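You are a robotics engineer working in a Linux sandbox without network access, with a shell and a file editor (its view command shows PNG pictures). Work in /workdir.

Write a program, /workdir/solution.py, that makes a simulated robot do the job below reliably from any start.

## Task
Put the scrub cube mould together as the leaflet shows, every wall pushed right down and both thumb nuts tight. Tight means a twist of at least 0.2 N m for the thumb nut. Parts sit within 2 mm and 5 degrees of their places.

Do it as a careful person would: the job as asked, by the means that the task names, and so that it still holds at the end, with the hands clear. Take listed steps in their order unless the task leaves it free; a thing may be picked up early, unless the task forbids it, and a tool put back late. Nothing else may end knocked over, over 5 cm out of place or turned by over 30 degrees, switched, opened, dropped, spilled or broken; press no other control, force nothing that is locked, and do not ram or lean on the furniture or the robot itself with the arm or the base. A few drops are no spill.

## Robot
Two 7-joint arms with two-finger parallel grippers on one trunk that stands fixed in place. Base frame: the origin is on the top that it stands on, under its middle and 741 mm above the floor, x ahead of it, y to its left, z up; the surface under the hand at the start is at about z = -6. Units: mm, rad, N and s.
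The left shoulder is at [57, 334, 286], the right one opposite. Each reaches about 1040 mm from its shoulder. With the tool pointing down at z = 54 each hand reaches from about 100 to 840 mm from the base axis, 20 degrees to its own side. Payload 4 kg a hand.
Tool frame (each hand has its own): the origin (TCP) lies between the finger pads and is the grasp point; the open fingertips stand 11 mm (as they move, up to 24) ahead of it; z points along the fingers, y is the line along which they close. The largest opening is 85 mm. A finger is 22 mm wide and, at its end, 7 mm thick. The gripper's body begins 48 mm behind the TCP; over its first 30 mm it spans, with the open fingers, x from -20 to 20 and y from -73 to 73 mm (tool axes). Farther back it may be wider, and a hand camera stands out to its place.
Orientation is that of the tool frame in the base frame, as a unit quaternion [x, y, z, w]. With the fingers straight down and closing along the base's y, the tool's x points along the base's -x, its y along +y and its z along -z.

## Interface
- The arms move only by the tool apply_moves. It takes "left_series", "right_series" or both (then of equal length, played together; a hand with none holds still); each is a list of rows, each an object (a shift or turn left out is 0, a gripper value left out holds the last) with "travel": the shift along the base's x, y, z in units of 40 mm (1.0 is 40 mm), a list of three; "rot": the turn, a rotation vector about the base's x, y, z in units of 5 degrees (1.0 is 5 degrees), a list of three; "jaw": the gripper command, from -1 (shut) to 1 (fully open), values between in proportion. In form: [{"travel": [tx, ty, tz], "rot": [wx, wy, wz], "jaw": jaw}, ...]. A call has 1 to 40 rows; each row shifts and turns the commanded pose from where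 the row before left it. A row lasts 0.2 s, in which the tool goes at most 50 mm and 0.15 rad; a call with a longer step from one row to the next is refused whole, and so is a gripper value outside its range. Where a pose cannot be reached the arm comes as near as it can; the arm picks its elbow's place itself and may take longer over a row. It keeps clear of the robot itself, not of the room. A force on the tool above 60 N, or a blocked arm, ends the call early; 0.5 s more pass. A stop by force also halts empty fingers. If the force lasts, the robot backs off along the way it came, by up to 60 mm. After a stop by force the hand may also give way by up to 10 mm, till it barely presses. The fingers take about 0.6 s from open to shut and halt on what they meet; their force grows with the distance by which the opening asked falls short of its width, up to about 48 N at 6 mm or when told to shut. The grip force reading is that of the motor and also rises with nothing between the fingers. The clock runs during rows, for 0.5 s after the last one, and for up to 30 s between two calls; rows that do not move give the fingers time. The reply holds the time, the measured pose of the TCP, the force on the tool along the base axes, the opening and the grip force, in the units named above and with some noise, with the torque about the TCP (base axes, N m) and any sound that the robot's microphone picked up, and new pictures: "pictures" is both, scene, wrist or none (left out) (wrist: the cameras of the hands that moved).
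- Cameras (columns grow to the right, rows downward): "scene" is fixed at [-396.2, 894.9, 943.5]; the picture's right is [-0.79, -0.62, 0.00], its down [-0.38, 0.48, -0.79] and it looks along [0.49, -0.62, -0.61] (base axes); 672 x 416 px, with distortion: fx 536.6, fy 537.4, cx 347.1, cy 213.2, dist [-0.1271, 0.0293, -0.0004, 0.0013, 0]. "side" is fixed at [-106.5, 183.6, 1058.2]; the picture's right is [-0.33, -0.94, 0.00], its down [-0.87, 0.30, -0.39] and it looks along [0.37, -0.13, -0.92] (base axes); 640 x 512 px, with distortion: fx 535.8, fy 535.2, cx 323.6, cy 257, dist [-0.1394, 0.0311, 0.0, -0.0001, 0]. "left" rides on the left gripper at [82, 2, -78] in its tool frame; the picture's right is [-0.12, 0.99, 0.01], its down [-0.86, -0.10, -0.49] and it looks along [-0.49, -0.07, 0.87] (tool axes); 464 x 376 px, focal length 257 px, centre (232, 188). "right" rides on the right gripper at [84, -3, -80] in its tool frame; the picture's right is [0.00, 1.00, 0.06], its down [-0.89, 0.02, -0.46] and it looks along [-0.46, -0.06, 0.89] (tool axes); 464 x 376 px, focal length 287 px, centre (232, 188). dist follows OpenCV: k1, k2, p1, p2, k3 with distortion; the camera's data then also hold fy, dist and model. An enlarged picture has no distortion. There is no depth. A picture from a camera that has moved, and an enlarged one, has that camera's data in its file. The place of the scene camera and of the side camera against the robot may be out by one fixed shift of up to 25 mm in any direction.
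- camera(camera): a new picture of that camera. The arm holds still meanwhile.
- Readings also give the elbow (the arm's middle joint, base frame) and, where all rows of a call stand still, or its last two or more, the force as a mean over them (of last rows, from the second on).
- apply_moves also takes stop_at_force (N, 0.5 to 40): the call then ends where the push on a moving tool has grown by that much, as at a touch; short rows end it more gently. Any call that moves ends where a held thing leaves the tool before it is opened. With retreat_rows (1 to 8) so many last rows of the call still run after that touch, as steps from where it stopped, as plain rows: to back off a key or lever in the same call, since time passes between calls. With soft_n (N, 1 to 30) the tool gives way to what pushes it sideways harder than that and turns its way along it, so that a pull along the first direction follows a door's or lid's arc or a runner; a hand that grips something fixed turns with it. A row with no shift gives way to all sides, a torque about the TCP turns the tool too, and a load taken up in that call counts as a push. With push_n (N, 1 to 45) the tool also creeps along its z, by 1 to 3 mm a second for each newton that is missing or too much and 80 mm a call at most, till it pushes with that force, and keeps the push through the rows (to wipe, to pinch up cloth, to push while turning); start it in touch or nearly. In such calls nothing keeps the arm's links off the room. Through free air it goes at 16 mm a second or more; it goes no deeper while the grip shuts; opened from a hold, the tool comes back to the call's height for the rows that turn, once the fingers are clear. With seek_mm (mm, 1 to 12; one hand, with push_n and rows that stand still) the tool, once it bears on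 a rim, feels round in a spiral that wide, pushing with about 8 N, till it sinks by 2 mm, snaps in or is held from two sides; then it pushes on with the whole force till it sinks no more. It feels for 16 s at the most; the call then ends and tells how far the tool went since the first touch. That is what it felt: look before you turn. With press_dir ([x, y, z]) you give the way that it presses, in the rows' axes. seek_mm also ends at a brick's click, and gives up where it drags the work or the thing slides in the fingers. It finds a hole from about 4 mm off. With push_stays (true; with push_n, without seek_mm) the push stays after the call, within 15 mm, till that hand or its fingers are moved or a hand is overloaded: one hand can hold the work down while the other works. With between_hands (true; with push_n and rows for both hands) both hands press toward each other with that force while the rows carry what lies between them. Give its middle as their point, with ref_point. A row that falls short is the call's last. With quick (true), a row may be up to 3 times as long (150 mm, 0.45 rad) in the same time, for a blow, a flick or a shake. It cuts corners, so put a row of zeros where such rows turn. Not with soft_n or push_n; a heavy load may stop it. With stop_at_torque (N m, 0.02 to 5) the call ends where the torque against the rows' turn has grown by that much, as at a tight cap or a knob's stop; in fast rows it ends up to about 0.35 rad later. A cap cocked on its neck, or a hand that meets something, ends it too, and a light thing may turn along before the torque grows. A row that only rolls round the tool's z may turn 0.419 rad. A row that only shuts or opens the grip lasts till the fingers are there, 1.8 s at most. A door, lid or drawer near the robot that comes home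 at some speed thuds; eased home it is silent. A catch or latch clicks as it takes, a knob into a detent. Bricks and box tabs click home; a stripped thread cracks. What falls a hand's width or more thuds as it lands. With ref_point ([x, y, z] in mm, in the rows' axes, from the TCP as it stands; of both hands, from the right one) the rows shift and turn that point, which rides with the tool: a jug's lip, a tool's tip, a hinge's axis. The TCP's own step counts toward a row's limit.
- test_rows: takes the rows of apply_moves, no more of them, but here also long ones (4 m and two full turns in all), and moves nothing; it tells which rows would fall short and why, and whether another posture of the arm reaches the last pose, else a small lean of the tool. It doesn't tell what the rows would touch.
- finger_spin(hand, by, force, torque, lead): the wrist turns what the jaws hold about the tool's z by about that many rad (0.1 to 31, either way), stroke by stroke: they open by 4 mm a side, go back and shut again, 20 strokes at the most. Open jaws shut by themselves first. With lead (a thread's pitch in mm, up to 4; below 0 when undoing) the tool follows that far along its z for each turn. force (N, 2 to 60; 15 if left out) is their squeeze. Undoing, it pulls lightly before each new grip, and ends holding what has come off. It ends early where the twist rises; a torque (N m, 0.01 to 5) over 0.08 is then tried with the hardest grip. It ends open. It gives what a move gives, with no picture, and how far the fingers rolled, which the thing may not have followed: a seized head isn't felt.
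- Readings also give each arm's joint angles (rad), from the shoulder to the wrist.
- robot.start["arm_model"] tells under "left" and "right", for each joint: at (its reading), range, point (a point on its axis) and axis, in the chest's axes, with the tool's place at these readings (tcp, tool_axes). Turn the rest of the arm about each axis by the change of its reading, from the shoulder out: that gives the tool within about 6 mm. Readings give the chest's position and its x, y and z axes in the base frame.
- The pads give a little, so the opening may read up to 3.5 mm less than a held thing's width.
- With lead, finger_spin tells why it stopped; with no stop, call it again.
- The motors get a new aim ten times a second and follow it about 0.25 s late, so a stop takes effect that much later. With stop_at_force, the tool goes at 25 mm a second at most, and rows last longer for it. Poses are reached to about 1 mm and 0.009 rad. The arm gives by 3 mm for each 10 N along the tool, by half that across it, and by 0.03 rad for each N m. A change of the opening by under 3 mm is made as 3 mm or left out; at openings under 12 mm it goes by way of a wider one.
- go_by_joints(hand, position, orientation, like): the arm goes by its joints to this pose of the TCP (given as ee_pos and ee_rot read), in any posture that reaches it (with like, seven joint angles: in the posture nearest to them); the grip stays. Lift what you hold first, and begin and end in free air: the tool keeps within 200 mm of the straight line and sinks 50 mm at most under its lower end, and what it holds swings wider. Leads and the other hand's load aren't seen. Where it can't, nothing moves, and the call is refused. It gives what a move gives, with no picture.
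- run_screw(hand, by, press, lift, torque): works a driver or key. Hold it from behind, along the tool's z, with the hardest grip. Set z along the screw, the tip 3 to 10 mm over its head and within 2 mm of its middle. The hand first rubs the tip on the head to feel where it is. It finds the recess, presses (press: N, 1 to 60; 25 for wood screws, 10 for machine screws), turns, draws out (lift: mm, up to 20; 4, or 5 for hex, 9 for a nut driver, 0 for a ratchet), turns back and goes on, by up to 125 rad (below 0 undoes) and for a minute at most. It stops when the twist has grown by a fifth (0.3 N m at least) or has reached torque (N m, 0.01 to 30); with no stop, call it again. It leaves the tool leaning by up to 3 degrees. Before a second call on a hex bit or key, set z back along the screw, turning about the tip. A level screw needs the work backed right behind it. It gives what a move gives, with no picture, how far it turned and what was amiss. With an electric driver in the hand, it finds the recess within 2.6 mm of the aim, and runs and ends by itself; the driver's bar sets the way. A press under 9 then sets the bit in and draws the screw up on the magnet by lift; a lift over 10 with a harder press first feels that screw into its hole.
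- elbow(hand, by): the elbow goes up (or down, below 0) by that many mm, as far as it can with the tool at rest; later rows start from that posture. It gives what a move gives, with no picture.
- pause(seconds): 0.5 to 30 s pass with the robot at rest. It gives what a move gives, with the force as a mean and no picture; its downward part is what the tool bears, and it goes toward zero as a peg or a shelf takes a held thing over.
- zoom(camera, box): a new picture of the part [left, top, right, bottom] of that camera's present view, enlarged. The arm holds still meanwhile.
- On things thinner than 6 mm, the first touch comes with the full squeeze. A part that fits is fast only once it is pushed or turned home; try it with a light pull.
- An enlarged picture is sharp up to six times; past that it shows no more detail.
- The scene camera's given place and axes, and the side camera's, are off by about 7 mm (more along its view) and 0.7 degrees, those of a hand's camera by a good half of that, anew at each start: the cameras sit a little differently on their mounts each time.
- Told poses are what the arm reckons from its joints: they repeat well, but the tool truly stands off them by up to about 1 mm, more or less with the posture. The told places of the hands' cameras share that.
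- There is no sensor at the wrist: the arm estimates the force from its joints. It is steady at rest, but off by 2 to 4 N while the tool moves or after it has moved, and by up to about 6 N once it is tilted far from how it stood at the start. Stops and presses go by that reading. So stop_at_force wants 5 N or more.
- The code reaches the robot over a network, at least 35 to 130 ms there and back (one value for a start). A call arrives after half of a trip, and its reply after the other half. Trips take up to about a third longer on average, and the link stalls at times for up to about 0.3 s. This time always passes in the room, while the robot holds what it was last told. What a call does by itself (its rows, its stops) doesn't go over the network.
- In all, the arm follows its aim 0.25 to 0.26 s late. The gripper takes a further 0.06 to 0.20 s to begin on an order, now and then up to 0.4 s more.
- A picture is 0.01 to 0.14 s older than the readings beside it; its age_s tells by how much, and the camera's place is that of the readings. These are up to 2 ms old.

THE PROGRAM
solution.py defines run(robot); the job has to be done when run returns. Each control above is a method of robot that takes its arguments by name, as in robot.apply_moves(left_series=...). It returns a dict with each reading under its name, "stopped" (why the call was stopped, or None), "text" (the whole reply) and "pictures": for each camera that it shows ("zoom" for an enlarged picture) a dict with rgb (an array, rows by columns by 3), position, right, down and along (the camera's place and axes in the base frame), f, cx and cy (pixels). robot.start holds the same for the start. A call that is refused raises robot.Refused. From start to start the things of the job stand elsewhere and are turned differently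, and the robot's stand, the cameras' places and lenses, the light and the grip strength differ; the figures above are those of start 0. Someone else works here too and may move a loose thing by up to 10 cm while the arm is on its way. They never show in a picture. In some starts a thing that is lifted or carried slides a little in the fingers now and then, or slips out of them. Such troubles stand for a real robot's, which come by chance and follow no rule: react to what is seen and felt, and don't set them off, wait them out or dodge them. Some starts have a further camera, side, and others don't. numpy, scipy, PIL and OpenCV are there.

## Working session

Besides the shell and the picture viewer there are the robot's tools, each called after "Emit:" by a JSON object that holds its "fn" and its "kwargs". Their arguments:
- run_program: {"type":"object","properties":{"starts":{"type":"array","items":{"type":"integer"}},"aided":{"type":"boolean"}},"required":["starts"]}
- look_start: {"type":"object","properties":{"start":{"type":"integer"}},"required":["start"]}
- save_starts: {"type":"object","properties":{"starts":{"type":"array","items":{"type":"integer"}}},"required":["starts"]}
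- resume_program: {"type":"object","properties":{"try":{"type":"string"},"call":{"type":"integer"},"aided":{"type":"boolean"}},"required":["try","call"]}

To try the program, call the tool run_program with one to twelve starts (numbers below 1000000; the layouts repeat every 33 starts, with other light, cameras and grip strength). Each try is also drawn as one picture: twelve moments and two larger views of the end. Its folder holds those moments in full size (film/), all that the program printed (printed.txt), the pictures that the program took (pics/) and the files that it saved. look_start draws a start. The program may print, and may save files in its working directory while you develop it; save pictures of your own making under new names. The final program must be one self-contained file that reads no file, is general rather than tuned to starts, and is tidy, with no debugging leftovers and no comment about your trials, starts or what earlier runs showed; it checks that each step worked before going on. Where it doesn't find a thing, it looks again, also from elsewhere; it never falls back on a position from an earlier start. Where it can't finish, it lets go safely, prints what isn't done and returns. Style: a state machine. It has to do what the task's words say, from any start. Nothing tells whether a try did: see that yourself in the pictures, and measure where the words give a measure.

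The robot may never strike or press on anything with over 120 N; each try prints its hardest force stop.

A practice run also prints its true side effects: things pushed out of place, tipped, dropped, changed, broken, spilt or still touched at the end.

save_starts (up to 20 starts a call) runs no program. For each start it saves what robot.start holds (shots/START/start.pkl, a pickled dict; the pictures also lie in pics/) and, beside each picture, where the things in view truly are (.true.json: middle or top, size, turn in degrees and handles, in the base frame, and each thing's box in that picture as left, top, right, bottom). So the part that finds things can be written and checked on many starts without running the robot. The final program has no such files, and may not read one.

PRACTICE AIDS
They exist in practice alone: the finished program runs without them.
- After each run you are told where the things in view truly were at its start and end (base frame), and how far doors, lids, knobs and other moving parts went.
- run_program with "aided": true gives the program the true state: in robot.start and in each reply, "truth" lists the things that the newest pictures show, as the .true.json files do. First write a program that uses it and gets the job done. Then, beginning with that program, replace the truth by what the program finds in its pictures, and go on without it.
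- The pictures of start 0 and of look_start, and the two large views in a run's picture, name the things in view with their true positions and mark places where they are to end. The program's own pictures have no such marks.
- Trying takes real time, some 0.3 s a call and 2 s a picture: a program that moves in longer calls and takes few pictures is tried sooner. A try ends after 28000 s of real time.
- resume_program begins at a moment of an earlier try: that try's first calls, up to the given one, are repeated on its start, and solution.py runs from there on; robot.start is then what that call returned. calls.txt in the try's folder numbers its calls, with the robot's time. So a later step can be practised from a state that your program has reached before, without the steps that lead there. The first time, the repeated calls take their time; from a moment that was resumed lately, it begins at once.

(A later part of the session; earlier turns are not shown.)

```bash
cd /workdir && cat src/i_job.py
```

```text
from h_plan import *  # DEV


# ----------------------------------------------------------- state machine

# Where each hand takes its overview from: x, y, yaw and lean.
STATIONS = {"left": [(270, 20, 0, -25), (240, -10, 100, 10), (295, 190, 100, 10), (240, 390, 100, 10)],
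            "right": [(240, -440, -100, 10), (295, -240, -100, 10), (330, -240, -10, -20), (240, -40, -100, 10)]}
# The views of the base that calibrate a camera: yaw from the way to the shoulder, lean and distance.
CALIBRATION_VIEWS = [(70, -5, 200), (35, -20, 230), (0, 25, 210), (-35, 10, 330), (-70, -5, 200)]
STILL = {"travel": [0, 0, 0]}
HELD = (0.4, 0.5, 0.4), (0.5, 0.3, 0.5)     # doubt of a held part's place along the tool's axes, in mm and degrees
SLID = (4, 0.6, 6), (0.6, 6, 0.6)           # the same where it may have slid between the pads
TIGHT, TIGHTEST = 0.2, 0.5                  # N m: the twist that is asked for, and the most that a nut is given
PITCH = 1.0
BEARING = 3.0       # mm by which the hand bears down on a nut while it turns it
PATIENCE = 8        # how often one step may take the same detour

State = Enum("State", "START SURVEY CALIBRATE FIND INSPECT PICK NUDGE LAY_DOWN HAND_OVER CARRY WATCH REFIND "
                      "ALIGN INSERT REGRIP STEADY SCREW TIGHTEN CHECK RECOVER FINISH GIVE_UP DONE")
DETOURS = (State.RECOVER, State.WATCH, State.REFIND, State.NUDGE, State.LAY_DOWN, State.HAND_OVER)


class Job:
    """Each state is a method of its name, which returns the next state or raises Trouble."""

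    def __init__(self, robot):
        self.link = Link(robot)
        self.arms = [Arm(self.link, name) for name in HANDS]
        self.scene = Scene()
        self.planner = Planner(self.arms, self.scene)
        self.seats = list(SEATS)            # those still empty; the first is being filled
        self.calibrated = False
        self.overview, self.visited = [], []    # the survey's pictures, and the places in them already inspected
        self.lead = None                    # a place that needs a close look
        self.grasp = None                   # the last grasp that was tried
        self.fumbles = 0                    # how many grasps in a row have not taken hold
        self.way_round = 0                  # which of the seat's frames the held part goes to
        self.on_stud = False                # whether a nut that is not tight yet has been set on its stud
        self.square, self.stroke = None, 0  # the tool frame in the middle of a stroke on a nut, and the stroke's angle
        self.prop = None                    # where the free hand comes down to hold the mould, if it has room
        self.visits = Counter()             # how often each state has been entered in this step

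    def run(self, state=State.START):
        while state is not State.DONE:
            checkpoint(self, state)  # DBG
            self.visits[state] += 1
            if state in DETOURS and self.visits[state] > PATIENCE:
                state = State.GIVE_UP
            try:
                state = getattr(self, state.name.lower())()
            except (Trouble, ValueError) as trouble:
                print(f"{state.name.lower()}: {trouble}")
                note("TROUBLE", trouble)  # DBG
                state = State.DONE if state is State.GIVE_UP else State.RECOVER

    @property
    def troubles(self):
        return self.visits[State.RECOVER]

    @property
    def arm(self):
        return self.grasp.arm

    @property
    def helper(self):
        return self.planner.other(self.arm)

    @property
    def part(self):
        return self.grasp.part

    @property
    def seat(self):
        return self.seats[0]

    @property
    def home(self):
        """The frame of a part that sits in the seat."""
        return self.seat.frames(self.scene.mould)[0]

    @property
    def height(self):
        """How high the part stands over its seat."""
        return self.part.frame[2, 3] - self.home[2, 3]

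    @property
    def proof(self):
        """The twist that shows a nut to be tight. The allowance for noise shrinks where the fingers cannot reach it."""
        return TIGHT + 0.1 * 0.8 ** max(self.visits[State.SCREW] - 2, 0)

    def engaged(self, distance, angle):
        """Whether a nut that is so far from its seat (mm and degrees) stands on the thread."""
        return distance < self.seat.caught and angle < 12

    def missing(self):
        """The shapes of which fewer parts are known than are needed."""
        needed = [seat.shape for seat in self.seats]
        return [shape for shape in PARTS if len(self.scene.loose_like(shape)) < needed.count(shape)]

    # ---- finding

    def start(self):
        for arm in self.arms:
            arm.creep(np.minimum(arm.tool[:3, 3], (300, np.inf, 250)))
        return State.SURVEY

    def survey(self):
        """Pictures of the whole table, from other places each time that something has gone wrong."""
        self.overview, self.visited = [], []
        for arm in self.arms:
            self.planner.park(self.planner.other(arm))
            arm.set_jaws(WIDE_OPEN)
            views = []
            for station in STATIONS[arm.name]:
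                tries = station + CHANCE.normal(0, (15, 25, 12, 5), (30, 4)) * np.linspace(self.troubles > 0, 2, 30)[:, None]
                q, good = arm.postures([tool_down((x, y, 270), yaw, lean) for x, y, yaw, lean in tries])
                good &= arm.airy(q, self.planner.obstacles(arm))
                if good.any():
                    self.planner.travel(arm, q[good][0])
                    views.append(arm.look())
            if views and not self.calibrated:
                arm.camera.balance_white(views)
            self.overview += views
        self.scene.find_leaflet(self.overview)
        if not self.calibrated:
            return State.CALIBRATE
        self.scene.refind(self.scene.mould, self.overview)
        return State.FIND

    def calibrate(self):
        """Measures the bare base, and on it each hand's camera."""
        scene = self.scene
        base = scene.mould = scene.find_flat(make_base(), self.overview, (0.95, 1.05))[0]
        sizes, views = [], []
        for arm in self.arms[::-1]:
            self.planner.park(self.planner.other(arm))
            to_shoulder = heading(arm.kinematics.shoulder - base.middle())
            for yaw, lean, distance in CALIBRATION_VIEWS:
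                q, angles, _ = arm.vantages(base.frame[:3, 3], distance, self.planner.obstacles(arm, floor=CLUTTER))
                if len(q):
                    off = np.abs((angles - (to_shoulder - yaw * arm.side, lean, 0) + 180) % 360 - 180)
                    self.planner.travel(arm, q[(off @ (1, 3, 2)).argmin()])
                    views.append(arm.look(base.points()))
            own = [view for view in views if view.camera is arm.camera]
            if len(own) < 3 or not scene.calibrate(own):
                raise Trouble("the base has not been found")
            sizes.append(base.size)
            note("cal", arm.name, base.size * 1000, base.frame[:3, 3], arm.camera.correction[:3, 3])  # DBG
        scene.size = base.size = np.mean(sizes)
        for arm in self.arms:
            own = [view for view in views if view.camera is arm.camera]
            fit(base, own, Belief(base, 2, (0.1, 0.1, 1)), (2, 1), size_doubt=1e-5)
        scene.table = base.frame[2, 3] - BASE_HEIGHT * scene.size
        scene.find_boards(self.overview)
        note("leaflet", scene.leaflet.frame[:3, 3], "boards", *[b.middle() for b in scene.boards], "table", scene.table)  # DBG
        self.calibrated = True
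        return State.FIND

    def find(self):
        """Decides where to look next, until the parts are known."""
        if self.lead is None and self.overview and self.missing() and len(self.visited) < 6:
            for guess in self.scene.candidates(self.missing()[0], self.overview, 40):
                if all(norm(guess.middle() - place) > 40 for place in self.visited):
                    self.lead = guess.middle()
                    break
        if self.lead is not None:
            return State.INSPECT
        if self.scene.loose_like(self.seat.shape):
            return State.PICK
        if self.overview:
            self.overview = []
            raise Trouble(f"no {self.seat.shape.kind} has been found")
        return State.SURVEY

    def inspect(self):
        place_, self.lead = self.lead, None
        self.visited.append(place_)
        note("inspect", place_)  # DBG
        views = self.planner.views_of(self.arms[int(place_[1] < 0)], place_[None], 260, 120, 3)
        self.scene.update(views, self.missing())
        return State.FIND

    # ---- fetching

    def withdraw(self, arm):
        """Takes a hand up out of the work. One that is to leave a part there opens and goes back along its fingers."""
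        tool = arm.tool
        rise = self.scene.table + CARRY_HEIGHT - corners_of(arm.body(arm.joints))[..., 2].min()
        if rise < 3:
            return
        if arm.load or not self.grasp or arm is self.helper:
            arm.glide(moved(tool, 20 * Z), step=6)
        elif arm.opening < self.grasp.opening - 3:
            arm.set_jaws(self.grasp.opening)
        arm.glide(moved(tool, rise * Z) if arm.load else self.planner.standoff(tool))

    def take(self, grasp, mm=1.5, degrees=1.5, back=0.0):
        """Goes to a part whose place is known so well, has a last look at it and closes the fingers on it."""
        arm, part = grasp.arm, grasp.part
        near = self.planner.standoff(grasp.frame @ shift(0, 0, -back))
        roomy = clearance(hand_at(near, WIDE_OPEN), self.planner.obstacles(arm)).min() > 10
        arm.set_jaws(WIDE_OPEN if roomy else grasp.opening)
        self.planner.go(arm, near)
        other = self.planner.other(arm)
        blockers = [boxes_of(self.scene.things(), but=part), hand_at(other.tool, other.opening)]
        before = part.frame  # DBG
        support = fit(part, [arm.look(part.corners(5))], Belief(part, mm, degrees), (2 + mm, 3, 2, 1), blockers)
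        note("last look", support.share, support.tried, part.frame[:3, 3] - before[:3, 3], gap(part.frame, before)[1])  # DBG
        if support.share < 0.6:
            raise Trouble(f"the {part.shape.kind} is not where it was")
        self.scene.set_on_table(part)
        arm.set_jaws(grasp.opening)
        arm.glide(grasp.frame @ shift(0, 0, -35))
        if arm.feel(grasp.frame, force=12) and gap(arm.tool, grasp.frame)[0] > 3:
            raise Trouble(f"the fingers have met something on their way to the {part.shape.kind}")
        if grasp.shallow:
            arm.feel(grasp.frame @ shift(0, 0, 2.5), force=5, step=0.7)
        arm.set_jaws(0)
        if abs(arm.opening - grasp.width) > 2.5:
            arm.set_jaws(grasp.opening)
            raise Trouble(f"the fingers have not closed on the {part.shape.kind}")
        arm.load, arm.hold = part, inv(grasp.grip)

    def pick(self):
        self.overview, parts = [], self.scene.loose_like(self.seat.shape)
        for part in parts:
            if part.shape is NUT and self.engaged(*part.offset_from(self.home)):
                self.scene.loose.remove(part)
                self.grasp, self.on_stud = self.planner.choose_spin(part, self.seat)[0], True
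                return State.REGRIP
        self.grasp = self.planner.choose_grasp(parts, self.seat, 0.3 * self.troubles)
        if not self.grasp or self.fumbles == 2:
            return State.NUDGE
        self.lead, self.fumbles = self.part.middle(), self.fumbles + 1
        self.scene.loose.remove(self.part)
        note("grasp", self.part.shape.kind, self.arm.name, self.grasp.cost, self.part.middle(), "grip", self.grasp.grip[:3, 3], self.grasp.grip[:3, 2], self.grasp.opening)  # DBG
        self.planner.park(self.helper)
        self.take(self.grasp)
        self.lead, self.fumbles = None, 0
        self.withdraw(self.arm)
        return State.CARRY

    def nudge(self):
        """Has a new look at a part that cannot be gripped; if it has fallen, pushes it toward free table first."""
        planner, part = self.planner, min(self.scene.loose_like(self.seat.shape), key=lambda part: part.frame[2, 2])
        stuck = self.visits[State.INSPECT] and (part.frame[2, 2] < 0.95 or not self.grasp)
        self.lead, self.grasp, self.fumbles = part.middle(), None, 0
        if stuck:
            arm, start, end = planner.choose_push(part)
            note("nudge", arm.name, part.middle(), start[:3, 3], end[:3, 3], start[:3, 2])  # DBG
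            planner.park(planner.other(arm))
            arm.set_jaws(0)
            planner.go(arm, planner.standoff(start))
            arm.feel(start, end, force=10)
            self.withdraw(arm)
        self.scene.loose.remove(part)
        return State.FIND

    def lay_down(self):
        """Leaves the part on free table, for a new grip."""
        down = self.planner.choose_rest(self.grasp, self.seat) @ inv(self.arm.hold)
        self.planner.park(self.helper)
        self.planner.go(self.arm, moved(down, CARRY_HEIGHT * Z))
        self.set_down()
        note("laid", self.part.middle(), "up", self.part.frame[2, 2])  # DBG
        self.lead = self.part.middle()
        return State.FIND

    def set_down(self):
        """Lowers the held part till something bears it, and lets go."""
        arm, part = self.arm, self.part
        part.frame = arm.tool @ arm.hold
        arm.feel(moved(arm.tool, (self.scene.table - part.points()[:, 2].min() - 10) * Z), force=8)
        part.frame, arm.load = arm.tool @ arm.hold, None
        self.withdraw(arm)

    def hand_over(self):
        """Passes a plate to the other hand, in a grip that suits its seat."""
        held = self.grasp
        handover = not held.troubles and self.planner.choose_handover(held, self.seat, 0.3 * self.troubles)
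        if not handover:
            return State.LAY_DOWN
        grasp, frame = handover
        note("handover", grasp.cost, grasp.grip[:3, 3], grasp.grip[:3, 2], grasp.opening, frame[:3, 3], (frame @ grasp.grip)[:3, 2])  # DBG
        self.planner.park(grasp.arm)
        self.planner.go(held.arm, frame @ inv(held.arm.hold))
        held.part.frame = held.arm.tool @ held.arm.hold
        self.take(grasp, 4, 4, STANDOFF)
        self.grasp, held.arm.load = grasp, None
        held.arm.set_jaws(held.opening)
        held.arm.glide(held.arm.tool @ shift(0, 0, -2 * STANDOFF), step=12)
        return State.CARRY

    # ---- fitting

    def over_seat(self, height):
        """The tool frame that has the held part so high over its seat."""
        return moved(self.seat.frames(self.scene.mould)[self.way_round], height * Z) @ inv(self.arm.hold)

    def carry(self):
        arm, planner = self.arm, self.planner
        costs = planner.seat_costs(arm, self.seat, self.grasp.grip[None], self.grasp.opening)[0]
        if not np.isfinite(costs).any():
            return State.LAY_DOWN if self.part.shape in (END, NUT) else State.HAND_OVER
        frames = self.seat.frames(self.scene.mould)
        self.way_round = (costs + 0.2 * arm.effort(arm.postures(frames @ inv(arm.hold))[0])).argmin()
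        lowest = min(corners_of(hand_at(self.over_seat(0), arm.opening))[..., 2].min(), self.home[2, 3])
        planner.park(self.helper)
        planner.go(arm, self.over_seat(self.scene.table + CARRY_HEIGHT - lowest + 5))
        return State.WATCH if self.visits[State.INSERT] > self.visits[State.WATCH] else State.ALIGN

    def watch(self):
        """Shows the part to the free hand, which sees how it lies in the fingers."""
        arm, part, viewer = self.arm, self.part, self.helper
        self.withdraw(arm)
        q, good = arm.postures([tool_down((320, 90 * arm.side, 190), yaw) for yaw in (-20, 0, 20, 160, 180, 200)])
        good &= arm.airy(q, self.planner.obstacles(arm))
        self.planner.travel(arm, q[(arm.effort(q) + 99 * ~good).argmin()])
        part.frame = arm.tool @ arm.hold
        views = self.planner.views_of(viewer, part.corners(), 300, 80, 2)
        support = fit(part, views, Belief(part, *SLID, arm.tool), (10, 6, 3, 1.5, 1), [hand_at(arm.tool, arm.opening)])
        g = inv(arm.tool) @ part.frame @ self.grasp.grip  # DBG
        note("watch", support.share, support.tried, "slid", g[:3, 3].round(1), deg(turn_of(g[:3, :3])).round(1))  # DBG
        if support.share > 0.6:
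            arm.hold = inv(arm.tool) @ part.frame
        return State.CARRY

    def refind(self):
        """Looks for the mould, which is not where it was."""
        self.withdraw(self.arm)
        self.scene.refind(self.scene.mould, self.planner.views_of(self.arm, self.scene.mould.corners(), 330, 220, 3))
        return State.CARRY

    def align(self):
        """Brings the part to just over its seat, fitting it and the mould in one picture until they are in line."""
        scene, arm, part, watched = self.scene, self.arm, self.part, self.visits[State.WATCH]
        for _ in range(4):
            part.frame = arm.tool @ arm.hold
            view = arm.look(np.concatenate([part.corners(8), self.seat.part_in(scene.mould).corners(30)]))
            if scene.follow(scene.mould, [view], [part.boxes()]).share < 0.45:
                return State.REFIND
            loose = Thing(part.shape, part.frame, part.size)
            share = fit(loose, [view], Belief(part, *SLID, arm.tool), (9, 6, 3, 1.5, 1)).share
            held = fit(part, [view], Belief(part, *HELD, arm.tool), (2, 1)).share
            apart = norm(view.project(loose.points()) - view.project(part.points()), axis=1) * view.grain(part.points())
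            slide = apart[view.sees(part.points())].max(initial=0) * (share > held - 0.03)
            e, g = inv(self.seat.frames(scene.mould)[self.way_round]) @ part.frame, inv(arm.tool) @ loose.frame @ inv(arm.hold)  # DBG
            note("align", held, share, slide, "off", e[:3, 3].round(1), deg(turn_of(e[:3, :3])).round(1), "slid", g[:3, 3].round(1), deg(turn_of(g[:3, :3])).round(1), "mould", scene.mould.frame[:3, 3].round(1))  # DBG
            if slide > 2.5 + 2 * watched or held < 0.55 - 0.15 * watched:
                arm.hold = inv(arm.tool) @ (loose if share > held + 0.1 else part).frame
                return State.WATCH
            arm.hold = inv(arm.tool) @ part.frame
            goal = self.over_seat(self.seat.entry * part.size + 5)
            distance, angle = gap(arm.tool, goal)
            if distance < 1.5 and angle < 0.8:
                break
            arm.glide(goal, step=15)
        return State.INSERT

    def press(self, force, **options):
        """Pushes the held part down. Returns how high over its seat it has stayed."""
        self.arm.play([STILL] * 8, push_n=force, press_dir=[0, 0, -1], **options)
        self.part.frame = self.arm.tool @ self.arm.hold
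        note("pushed", self.arm.tool[:3, 3] - self.over_seat(0)[:3, 3], options)  # DBG
        return self.height

    def insert(self):
        """Lowers the part into its seat, feeling for the way in where it catches, and pushes it right down."""
        arm, entry = self.arm, self.seat.entry * self.part.size
        arm.feel(self.over_seat(entry + 1), self.over_seat(-1), force=10, step=2)
        self.part.frame = arm.tool @ arm.hold
        note("touch", arm.tool[:3, 3] - self.over_seat(0)[:3, 3])  # DBG
        if arm.opening < self.grasp.width / 2:
            raise Trouble(f"the {self.part.shape.kind} has slipped out of the fingers")
        force = 8 if self.part.shape is NUT else 15
        if self.height > self.seat.caught and self.press(force, seek_mm=5) > self.seat.caught:
            raise Trouble(f"the {self.part.shape.kind} has not gone in")
        if self.part.shape is NUT:
            self.on_stud = True
            return State.REGRIP
        self.press(min(28 + 8 * self.troubles, 45))
        return State.CHECK

    def regrip(self):
        """Leaves the nut on its stud and takes it again from straight above."""
        if not self.engaged(*self.release_and_look()):
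            self.on_stud, self.lead = False, self.part.middle()
            raise Trouble("the nut has not stayed on its stud")
        self.part.frame = self.seat.part_in(self.scene.mould, self.height).frame
        self.grasp, self.stroke, self.prop = self.planner.choose_spin(self.part, self.seat)
        self.planner.park(self.helper)
        self.take(self.grasp, 1.5, 0.05)
        self.arm.load, self.square = None, self.home @ self.grasp.grip
        if self.visits[State.STEADY] > self.visits[State.SCREW]:
            self.prop = None
        return State.SCREW if self.prop is None else State.STEADY

    def steady(self):
        """Holds the mould down with the free hand."""
        helper = self.helper
        helper.set_jaws(0)
        self.planner.go(helper, self.planner.standoff(self.prop))
        helper.glide(self.prop @ shift(0, 0, -25))
        touched = helper.feel(self.prop, moved(self.prop, -2 * HOVER * Z), force=8)
        note("prop", touched, (helper.tool - self.prop)[:3, 3], self.prop[:3, 2])  # DBG
        if not touched or gap(helper.tool, moved(self.prop, -HOVER * Z))[0] > 5:
            raise Trouble("the free hand has not come down on the mould")
        helper.play([STILL] * 5, push_n=20, press_dir=[0, 0, -1], push_stays=True)
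        return State.SCREW

    def twist(self, stroke, rate, torque):
        """Takes the nut anew and turns it at `rate` degrees a row, bearing down on it.

        The stud guides the hand, so its place is not corrected sideways: that would drag the mould.
        Returns how far the wrist has gone, and whether a twist of `torque` has stopped it.
        """
        arm = self.arm
        arm.set_jaws(self.grasp.width + 8)
        roll = heading(self.square[:3, 0]) - heading(arm.tool[:3, 0]) + stroke / 2
        start = pose(turn(rad(roll) * Z) @ arm.tool[:3, :3], (*arm.tool[:2, 3], self.square[2, 3]))
        arm.glide(start)
        arm.set_jaws(0)
        if abs(arm.opening - self.grasp.width) > 2.5:
            raise Trouble("the fingers have not closed on the nut")
        down, up = ({"travel": [0, 0, way * BEARING / 80]} for way in (-1, 1))
        rows = [down] * 2 + [{"rot": [0, 0, -rate / 5]}] * round(stroke / rate) + [up] * 2
        stopped = arm.play(rows, stop_at_torque=torque)
        if stopped or torque != TIGHTEST:  # DBG
            note("twist", torque, bool(stopped), round(gap(start, arm.tool)[1]), (arm.tool - self.square)[:3, 3].round(1), self.helper.reading("force"))  # DBG
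        return gap(start, arm.tool)[1], "torque" in (stopped or "")

    def dragged(self):
        """Whether the mould, where no hand holds it, is seen to have turned along with the nut."""
        mould, before = self.scene.mould, self.scene.mould.frame
        return self.prop is None and (self.scene.follow(mould, [self.arm.look()], []).share < 0.4
                                      or gap(before, mould.frame)[1] > 2)

    def screw(self):
        """Runs the nut down its thread, feeling for the end of it over the last turns."""
        left, stops = 360 * self.height / PITCH, 0
        note("stroke", self.stroke, self.height)  # DBG
        while left > -4 * 360 and stops < 2:
            near = left < 1.5 * 360
            stroke = STROKES[-1] if near and self.prop is None else self.stroke
            angle, stopped = self.twist(stroke, 6, self.proof if near else TIGHTEST)
            left, stops = left - max(angle, 20), stopped * (stops + 1)
            if near and self.dragged():
                break
        return State.TIGHTEN

    def tighten(self):
        """Twists the nut as tight as the fingers can without dragging the mould round, then measures the twist."""
        stops = 0
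        for _ in range(7):
            stops += self.twist(20, 1.5, TIGHTEST)[1]
            if stops == 3 or self.dragged():
                break
        note("stops", stops)  # DBG
        if stops < 3 and sum(self.twist(12, 1, self.proof)[1] for _ in range(4)) < 3:
            raise Trouble("the nut is not tight yet")
        self.part.frame = self.seat.part_in(self.scene.mould).frame
        return State.CHECK

    def release_and_look(self):
        """Lets go. Returns how far the part is seen to be from its seat (mm and degrees)."""
        part, mould, height = self.part, self.scene.mould, np.clip(self.height, 0, self.seat.entry)
        self.arm.load = None
        self.withdraw(self.arm)
        self.withdraw(self.helper)
        part.frame = self.seat.part_in(mould, height).frame
        views = self.planner.views_of(self.arm, part.corners(), 240, 100, 2)
        self.scene.refind(mould, views, [part.boxes()])
        leaning = [Thing(part.shape, self.seat.part_in(mould, height).frame @ spin(X, lean), part.size) for lean in (0, -7, 7)]
        shares = [fit(guess, views, Belief(guess, 3, 3), (5, 3, 2, 1), [mould.boxes()]).share for guess in leaning]
        share, part.frame = max(shares), leaning[np.argmax(shares)].frame
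        note("check", part.shape.kind, share, (inv(self.seat.frames(mould)[0]) @ part.frame)[:3, 3].round(1), part.offset_from(self.seat.frames(mould)[0])[1], "mould", mould.frame[:3, 3].round(1), heading(mould.frame[:3, 0]))  # DBG
        return part.offset_from(self.home) if share > 0.5 else (np.inf, np.inf)

    def check(self):
        """Sees that the part sits right down by itself. A wall may lean in its groove until others cross it."""
        distance, angle = self.release_and_look()
        if distance > 4 or angle > 10 or self.height > 1.2:
            self.lead = None if self.on_stud else self.part.middle()
            raise Trouble(f"the {self.part.shape.kind} does not sit in its place")
        self.scene.fill(self.seats.pop(0))
        self.on_stud = False
        self.visits.clear()
        return State.FIND if self.seats else State.FINISH

    # ---- endings

    def recover(self):
        """Gets the hands clear, and goes on from what they still hold."""
        self.link.call("pause", seconds=1.0)
        for arm in self.arms:
            if self.on_stud:
                arm.load = None
            elif arm.load and arm.opening < self.grasp.width / 2:
                arm.load, self.lead = None, np.r_[arm.tool[:2, 3], self.scene.table + 25]
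            self.withdraw(arm)
        if not self.calibrated:
            return State.SURVEY
        if self.on_stud:
            return State.REGRIP
        if self.grasp and self.arm.load:
            self.grasp.troubles += 1
            return State.CARRY if self.grasp.troubles < 3 else State.LAY_DOWN
        return State.FIND if self.seats else State.FINISH

    def finish(self):
        for arm in (self.helper, self.arm):
            self.planner.park(arm)
        print("The mould is put together and both nuts are tight.")
        return State.DONE

    def give_up(self):
        """Says what is left, and sets down on free table what a hand still holds."""
        print("Not done:", ", ".join(seat.shape.kind for seat in self.seats) or "parking the hands")
        for let_go in (self.lay_down, self.set_down):
            if self.grasp and self.arm.load:
                with suppress(Trouble):
                    let_go()
        for arm in self.arms:
            self.withdraw(arm)
        return State.DONE


def run(robot):
    if RESUME:  # DBG
        return resume(robot)  # DBG
    Job(robot).run()
```

```bash
cd /workdir && cat src/f_arms.py src/g_scene.py
```

```text
from e_search import *  # DEV


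# -------------------------------------------------------------------- arms

# The gripper's body, the hand camera, the wrist's own fittings and the wrist.
HAND_BOXES = [[(-53, -16, -120), (40, 16, -80)], [(40, -19, -126), (103, 19, -74)],
              [(38, -46, -164), (78, 46, -136)]] + rod(0, 0, 41, -330, -98)
WIDE_OPEN = 85.0


def hand_at(frames, opening):
    return place(frames, np.concatenate([finger_boxes(opening), HAND_BOXES]))


class Trouble(Exception):
    """A step has not worked."""


class NoWay(Trouble):
    """An arm finds no way through free air."""


class Link:
    """The robot's controls and its newest readings."""

    def __init__(self, robot):
        self.robot, self.readings = robot, dict(robot.start)

    def call(self, control, **arguments):
        try:
            reply = getattr(self.robot, control)(**arguments)
        except self.robot.Refused as refusal:
            raise Trouble(f"{control} was refused: {refusal}") from None
        self.readings.update(reply)
        record(self, control, arguments, reply)  # DBG
        return reply


class Arm:
    """One arm with its gripper and camera."""

    def __init__(self, link, name):
        self.link, self.name, self.side = link, name, 1 if name == "left" else -1
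        self.kinematics = Kinematics(link.readings["arm_model"][name], np.array(link.readings["chest position"]))
        self.camera = Camera(link.readings["pictures"][name], self.tool)
        self.trail = deque(maxlen=8)        # the postures that it has last set out from
        self.load, self.hold = None, None   # the thing in the fingers, and its frame in the tool's

    def reading(self, name):
        return np.array(self.link.readings[f"{self.name}_{name}"], float)

    @property
    def tool(self):
        return pose(Rotation.from_quat(self.reading("ee_rot")).as_matrix(), self.reading("ee_pos"))

    @property
    def joints(self):
        return self.reading("joint angles")

    @property
    def opening(self):
        return float(self.reading("gripper_width"))

    def links(self, q):
        """Boxes round the shoulder, the rest of the upper arm, and the forearm."""
        points, axes, _ = self.kinematics.chain(q)
        points[:, 2] = (points[:, 1] + points[:, 3]) / 2
        starts, ends = points[:, [1, 2, 3]], points[:, [2, 3, 5]]
        along, hinge = axes[:, [2, 2, 4]], axes[:, [3, 3, 3]]
        halves = norm(ends - starts, axis=2, keepdims=True) * Z / 2 + [(44, 56, 40), (44, 58, 42), (36, 48, 32)]
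        return np.stack([np.cross(hinge, along), hinge, along, (starts + ends) / 2, halves], 2)

    def body(self, q, shoulder=False):
        """Boxes round the arm, the hand and its load."""
        frames = self.kinematics.frames(q)
        boxes = [self.links(q)[:, 0 if shoulder else 1:], hand_at(frames, self.opening)]
        if self.load:
            boxes.append(place(frames @ self.hold, self.load.shape.boxes * self.load.size))
        return np.concatenate(boxes, 1)

    def postures(self, frames, obstacles=joined([]), caution=1.0):
        """A posture for each frame, and whether it keeps the links off the obstacles and the joints off their limits."""
        frames = np.reshape(frames, (-1, 4, 4))
        q, good = np.zeros((len(frames), 7)), np.zeros(len(frames), bool)
        low = self.kinematics.low + caution * np.array((0.1, 0.1, 0.1, 0.5, 0.1, 0.1, 0.2))
        high = self.kinematics.high - caution * np.array((0.1, 0.1, 0.1, 0.04, 0.1, 0.1, 0.2))
        for swivel in (0.0, -0.4 * self.side, 0.4 * self.side):
            rest = np.nonzero(~good)[0]
            if len(rest):
                q[rest], reached = self.kinematics.solve(frames[rest], swivel)
                free = clearance(self.links(q[rest])[:, 1:], obstacles, 6).min(1) >= 6 * caution
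                good[rest] = reached & free & ((q[rest] > low) & (q[rest] < high)).all(1)
        return q, good

    def effort(self, q):
        """How far the joints have to go to the postures (rad)."""
        return np.abs(q - self.joints).max(-1)

    def passable(self, start, end, obstacles):
        """Whether the joints can go straight from one posture to the other."""
        path = np.linspace(start, end, int(np.abs(end - start).max() / 0.05) + 2)
        room = clearance(self.body(path), obstacles, 20)
        places = self.kinematics.frames(path)[:, :3, 3]
        stray = norm(places[:, None] - np.linspace(places[0], places[-1], 30), axis=2).min(1).max()
        sink = min(places[0, 2], places[-1, 2]) - places[:, 2].min()
        return (room > np.minimum(room[0], np.maximum(room[-1], 6)) - 4).all() and stray < 185 and sink < 40

    def airy(self, q, obstacles):
        """Which postures have the arm well clear of everything, with the hand over the work surface."""
        x, _, z = self.kinematics.frames(q)[:, :3, 3].T
        return (clearance(self.body(q), obstacles, 22).min(1) >= 22) & (x > 140) & (z < 400)

    def waypoints(self, goal, obstacles):
        """Free postures between here and the goal: some high and upright, some passed before, the rest scattered."""
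        line = np.linspace(self.joints, goal, 5)
        frames = self.kinematics.frames(line)
        tops = np.clip(np.linspace(frames[0, :3, 3], frames[-1, :3, 3], 5), (220, -700, 230), (290, 700, 230))
        upright = [tool_down(top, heading(frame[:3, 1]) - 90) for top, frame in zip(tops, frames)]
        scattered = self.joints + CHANCE.beta(0.6, 0.6, (500, 1)) * (goal - self.joints)
        scattered += CHANCE.normal(0, 0.4, (500, 7)) * CHANCE.random((500, 1))
        q = np.vstack([self.kinematics.refine(upright, line, rounds=15)[0], *self.trail, scattered])
        return q[self.airy(q, obstacles) & (self.kinematics.slack(q) > 0.05)][:70]

    def travel(self, goal, obstacles):
        """Goes by the joints to a posture, straight if that way is free."""
        if self.passable(self.joints, goal, obstacles) and self._go_by_joints(goal):
            return
        if not any(self._go_round(goal, obstacles) for _ in range(3)):
            raise NoWay(f"the {self.name} arm finds no free way")

    def _go_round(self, goal, obstacles):
        """Goes along the shortest free chain of some waypoints. False if there is none."""
        nodes, here = np.concatenate([[goal, self.joints], self.waypoints(goal, obstacles)]), 1
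        costs = 1 + np.abs(nodes[:, None] - nodes).max(2) + 0.5 * (np.arange(len(nodes)) > 6)
        costs[0, 1] = np.inf
        while here:
            following = dijkstra(costs, indices=0, return_predecessors=True)[1]
            if following[here] < 0:
                return False
            legs = [(here, following[here])]
            while legs[-1][1]:
                legs.append((legs[-1][1], following[legs[-1][1]]))
            barred = next((leg for leg in legs if not self.passable(*nodes[list(leg)], obstacles)), None)
            if barred is None and self._go_by_joints(nodes[following[here]]):
                here = following[here]
            else:
                costs[(barred or legs[0])[::-1]] = np.inf
        return True

    def creep(self, place_):
        """Takes the hand straight to a place in short legs by the joints, so that the elbow does not swing."""
        kinematics, start = self.kinematics, self.tool
        for point in np.linspace(start[:3, 3], place_, int(norm(place_ - start[:3, 3]) / 50 + 1.9))[1:]:
            q = kinematics.refine(pose(start[:3, :3], point), self.joints, rounds=15)[0][0]
            self._go_by_joints(np.clip(q, kinematics.low + 0.1, kinematics.high - 0.1))

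    def _go_by_joints(self, q):
        """False where the robot refuses the way."""
        frame = self.kinematics.frames(q)[0]
        self.trail.append(self.joints)
        try:
            reply = self.link.call("go_by_joints", hand=self.name, position=frame[:3, 3].tolist(), like=q.tolist(),
                                   orientation=Rotation.from_matrix(frame[:3, :3]).as_quat().tolist())
        except Trouble:
            note("REFUSED", self.name, q, __import__("sys").exc_info()[1])  # DBG
            return False
        if reply["stopped"]:
            raise Trouble(f"the {self.name} arm was stopped: {reply['stopped']}")
        return True

    def play(self, rows, **options):
        """Runs rows and returns why they were stopped, if they were."""
        for first in range(0, len(rows), 40):
            reply = self.link.call("apply_moves", **{self.name + "_series": rows[first:first + 40]}, **options)
            if reply["stopped"]:
                return reply["stopped"]
        return None

    def _rows(self, goals, step):
        rows = []
        for start, goal in zip((self.tool,) + goals, goals):
            way, twist = goal[:3, 3] - start[:3, 3], deg(turn_of(goal[:3, :3] @ start[:3, :3].T))
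            count = int(max(norm(way) / step, norm(twist) / 7)) + 1
            rows += [{"travel": (way / count / 40).tolist(), "rot": (twist / count / 5).tolist()}] * count
        return rows

    def glide(self, *goals, step=25.0):
        """Moves in straight lines through the goals."""
        stopped = self.play(self._rows(goals, step))
        if stopped:
            raise Trouble(f"the {self.name} arm was stopped: {stopped}")

    def feel(self, *goals, force, step=5.0):
        """Moves slowly through the goals. True if a touch has ended that."""
        return bool(self.play(self._rows(goals, step), stop_at_force=force))

    def set_jaws(self, opening):
        if abs(opening - self.opening) > 1:
            self.play([{"jaw": float(np.clip(2 * opening / WIDE_OPEN - 1, -1, 1))}])

    def look(self, points=None):
        """A picture with the arm at rest, enlarged round the points if there are any."""
        self.link.call("pause", seconds=0.6)
        box = None if points is None else self.camera.window(self.tool, points)
        if box is None:
            return View(self.link.call("camera", camera=self.name)["pictures"][self.name], self.camera, self.opening)
        return View(self.link.call("zoom", camera=self.name, box=box)["pictures"]["zoom"], self.camera, self.opening)

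    def vantages(self, target, distance, obstacles):
        """Free postures whose camera has the target in view: joints, (yaw, lean, aside), and line of sight."""
        angles = np.array([(yaw, lean, aside) for yaw in range(0, 360, 15)
                           for lean in (-35, -20, -5, 10, 25) for aside in (-20, 0, 20)])
        frames = np.array([tool_down(target, yaw, lean) for yaw, lean, _ in angles])
        cameras = frames @ self.camera.mount
        aims = unit(np.tan(rad(angles[:, 2:])) * X + (0, -0.22, 1))
        sights = np.einsum("nij,nj->ni", cameras[:, :3, :3], aims)
        frames[:, :3, 3] += target - distance * sights - cameras[:, :3, 3]
        q, good = self.postures(frames, obstacles)
        good &= self.airy(q, obstacles)
        return q[good], angles[good], sights[good]
from f_arms import *  # DEV


# ------------------------------------------------------------------- scene

PARTS = (SIDE, LONG, CROSS, END, NUT)


class Scene:
    """What the pictures have shown of the work."""

    def __init__(self):
        self.table, self.size = -4.0, 1.0
        self.mould, self.leaflet, self.boards = None, None, []
        self.loose = []     # the parts that close pictures have shown
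        self.filled = []    # the seats whose parts are in the mould

    def things(self):
        return [thing for thing in [self.mould, self.leaflet] + self.boards + self.loose if thing]

    def parts(self):
        return [self.mould] + self.loose

    def loose_like(self, shape):
        return [part for part in self.loose if part.shape is shape]

    def fill(self, seat):
        self.mould.shape.absorb(seat.shape, seat.local)
        self.filled.append(seat)

    def find_leaflet(self, views):
        """Finds the leaflet by its coloured drawings and the bare paper under them."""
        frames = np.array([shift(*spot) for spot in grid((360, 640), (-500, 500), 8, self.table)])
        frames = np.concatenate([frames @ spin(Z, yaw) @ spin(X, LEAFLET_LEAN) for yaw in range(-120, -59, 2)])
        marks = np.concatenate([DRAWINGS + offset for offset in (-18 * X, 18 * X, -9 * Y, 9 * Y, -42 * Y)])
        points, scores = marks @ frames[:, :3, :3].transpose(0, 2, 1) + frames[:, None, :3, 3], 0
        for view in views:
            coloured = cv2.GaussianBlur(np.float32(view.glow[..., PURPLE:] > (10, 35)).max(2), (0, 0), 3)
            coloured[view.covered([])] = 0
            scores += coloured[view.cells(points)] @ np.repeat((1, 1, 1, 1, -4), len(DRAWINGS))
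        self.leaflet = Thing(LEAFLET, frames[scores.argmax()], 1.0)

    def find_flat(self, shape, views, sizes):
        """The likeliest place of something that lies flat on the table beside the boards, and its score."""
        known = [self.leaflet] + [board for board in self.boards if board.shape is not shape]
        maps, found = [EdgeMap(view, shape, known) for view in views], {}
        for size in sizes:
            spots = grid((90, 470), (-560, 600), 20, self.table + np.ptp(shape.boxes[..., 2]) * size / 2)
            spots = spots[np.any([view.sees(spots) for view in views], 0)]
            found.update(search(shape, size, maps, spots, attitudes_of(range(0, shape.period, 10)), True, 1))
        if not found:
            raise Trouble("the pictures do not show the work surface")
        return max(found.items(), key=lambda item: item[1])

    def find_boards(self, views):
        """One board looks much like a piece of the other, so they are looked for in both orders."""
        pairs = {}
        for shapes in (BOARDS, BOARDS[::-1]):
            self.boards, total = [], 0
            for shape in shapes:
                board, score = self.find_flat(shape, views, [self.size])
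                self.boards, total = self.boards + [board], total + score
            pairs[total] = self.boards
        self.boards = pairs[max(pairs)]

    def follow(self, thing, views, blockers):
        """Fits something that lies flat on the table and may have slid a little."""
        height = self.table - thing.shape.boxes[..., 2].min() * thing.size
        thing.frame = before = shift(*thing.frame[:2, 3], height) @ spin(Z, heading(thing.frame[:3, 0]))
        support = fit(thing, views, Belief(thing, (5, 5, 0.5), (0.1, 0.1, 3)), (4, 2, 1), blockers)
        if support.share < 0.4:
            thing.frame = before
        return support

    def refind(self, thing, views, blockers=()):
        """Follows the mould or a board, and searches the pictures for it where that fails."""
        blockers = [boxes_of(self.loose), *blockers]
        share = self.follow(thing, views, blockers).share
        if share < 0.65:
            other = self.find_flat(thing.shape, views, [self.size])[0]
            other.frame = other.frame @ spin(Z, 180 * (other.frame[:3, 0] @ thing.frame[:3, 0] < 0))
            support = self.follow(other, views, blockers)
            if support.hits > 300 and support.share > max(share, 0.45):
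                thing.frame = other.frame

    def calibrate(self, views):
        """Finds the size of the bare base, the table's height and how a camera sits. False if they don't agree."""
        base, matches = self.mould, []
        spots = base.middle() + grid((-30, 31), (-30, 31), 15, 0)
        for view in views:
            seen, = search(base.shape, base.size, [EdgeMap(view, base.shape, [])], spots, base.frame[None, :3, :3], True, 1)
            fit(seen, [view], Belief(seen, 30, 2), (5, 3, 1.5))
            matches.append(Match(seen, view, 1))
            matches[-1].thing = base
        belief = Belief(base, 30, (0.3, 0.3, 10))
        solve(base, matches, belief, size_doubt=0.05)
        return fit(base, views, belief, (2, 1), size_doubt=0.05).share > 0.8

    def candidates(self, shape, views, count):
        """Places where the pictures may show a part that is not known yet, with their scores."""
        fitted = [seat.part_in(self.mould) for seat in self.filled if seat.shape.colour == shape.colour]
        maps = [EdgeMap(view, shape, [self.leaflet] + self.loose + fitted) for view in views]
        if shape is NUT:
            spots = spots_in(maps, self.table + np.arange(10, 80, 9), 6)
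            attitudes = attitudes_of(range(0, 360, 45), range(0, 181, 45))
        else:
            spots = spots_in(maps, self.table + np.array([10, 33, 60]), 12)
            attitudes = attitudes_of(range(0, shape.period, 15), range(0, 360, 30))
        return search(shape, self.size, maps, spots, attitudes, count=count)

    def support(self, part, views, reaches, others=()):
        blockers = boxes_of(self.things() + list(others), but=part)
        return fit(part, views, Belief(part, 4, 8), reaches, [blockers])

    def set_on_table(self, part):
        """Raises a part that the pictures have put a little into the table."""
        part.frame = moved(part.frame, max(self.table - part.points()[:, 2].min(), 0) * Z)

    def update(self, views, shapes):
        """Brings the loose parts into line with close pictures of one place."""
        for thing in [self.mould] + self.boards:
            self.refind(thing, views)
        doubtful = []
        for part in list(self.loose):
            if sum(view.sees(part.corners()).mean() > 0.7 for view in views) >= 2:
                if self.support(part, views, (3, 2, 1)).share < 0.85:
                    self.loose.remove(part)
                    doubtful.append(part)
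        while self._take_in(views, doubtful + [part for shape in shapes for part in self.candidates(shape, views, 8)]):
            doubtful = []

    def _take_in(self, views, candidates):
        """Adds those candidates that go together and that the pictures bear out. Returns them."""
        merits, chosen = {part: self.support(part, views, (3, 2, 1)).merit for part in candidates}, []
        for part in [part.stood_upright() for part in merits if merits[part] > 0 and abs(part.frame[2, 2]) > 0.9]:
            merits[part] = self.support(part, views, (3, 2, 1)).merit
        for part in sorted(merits, key=merits.get, reverse=True):
            if merits[part] > 0 and part.points()[:, 2].min() > self.table - 3 and not part.overlaps(self.parts() + chosen):
                chosen.append(part)
        supports = [self.support(part, views, (2, 1), chosen) for part in chosen]
        note("take in", *[f"{p.shape.kind[:5]} {p.middle().round()} up {p.frame[2, 2]:.2f} {s.share:.2f}/{s.tried};" for p, s in zip(chosen, supports)])  # DBG
        sure = [part for part, support in zip(chosen, supports)
                if support.share > 0.75 and support.witnesses >= 2]
        for part in sure:
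            self.set_on_table(part)
        self.loose += sure
        return sure
```

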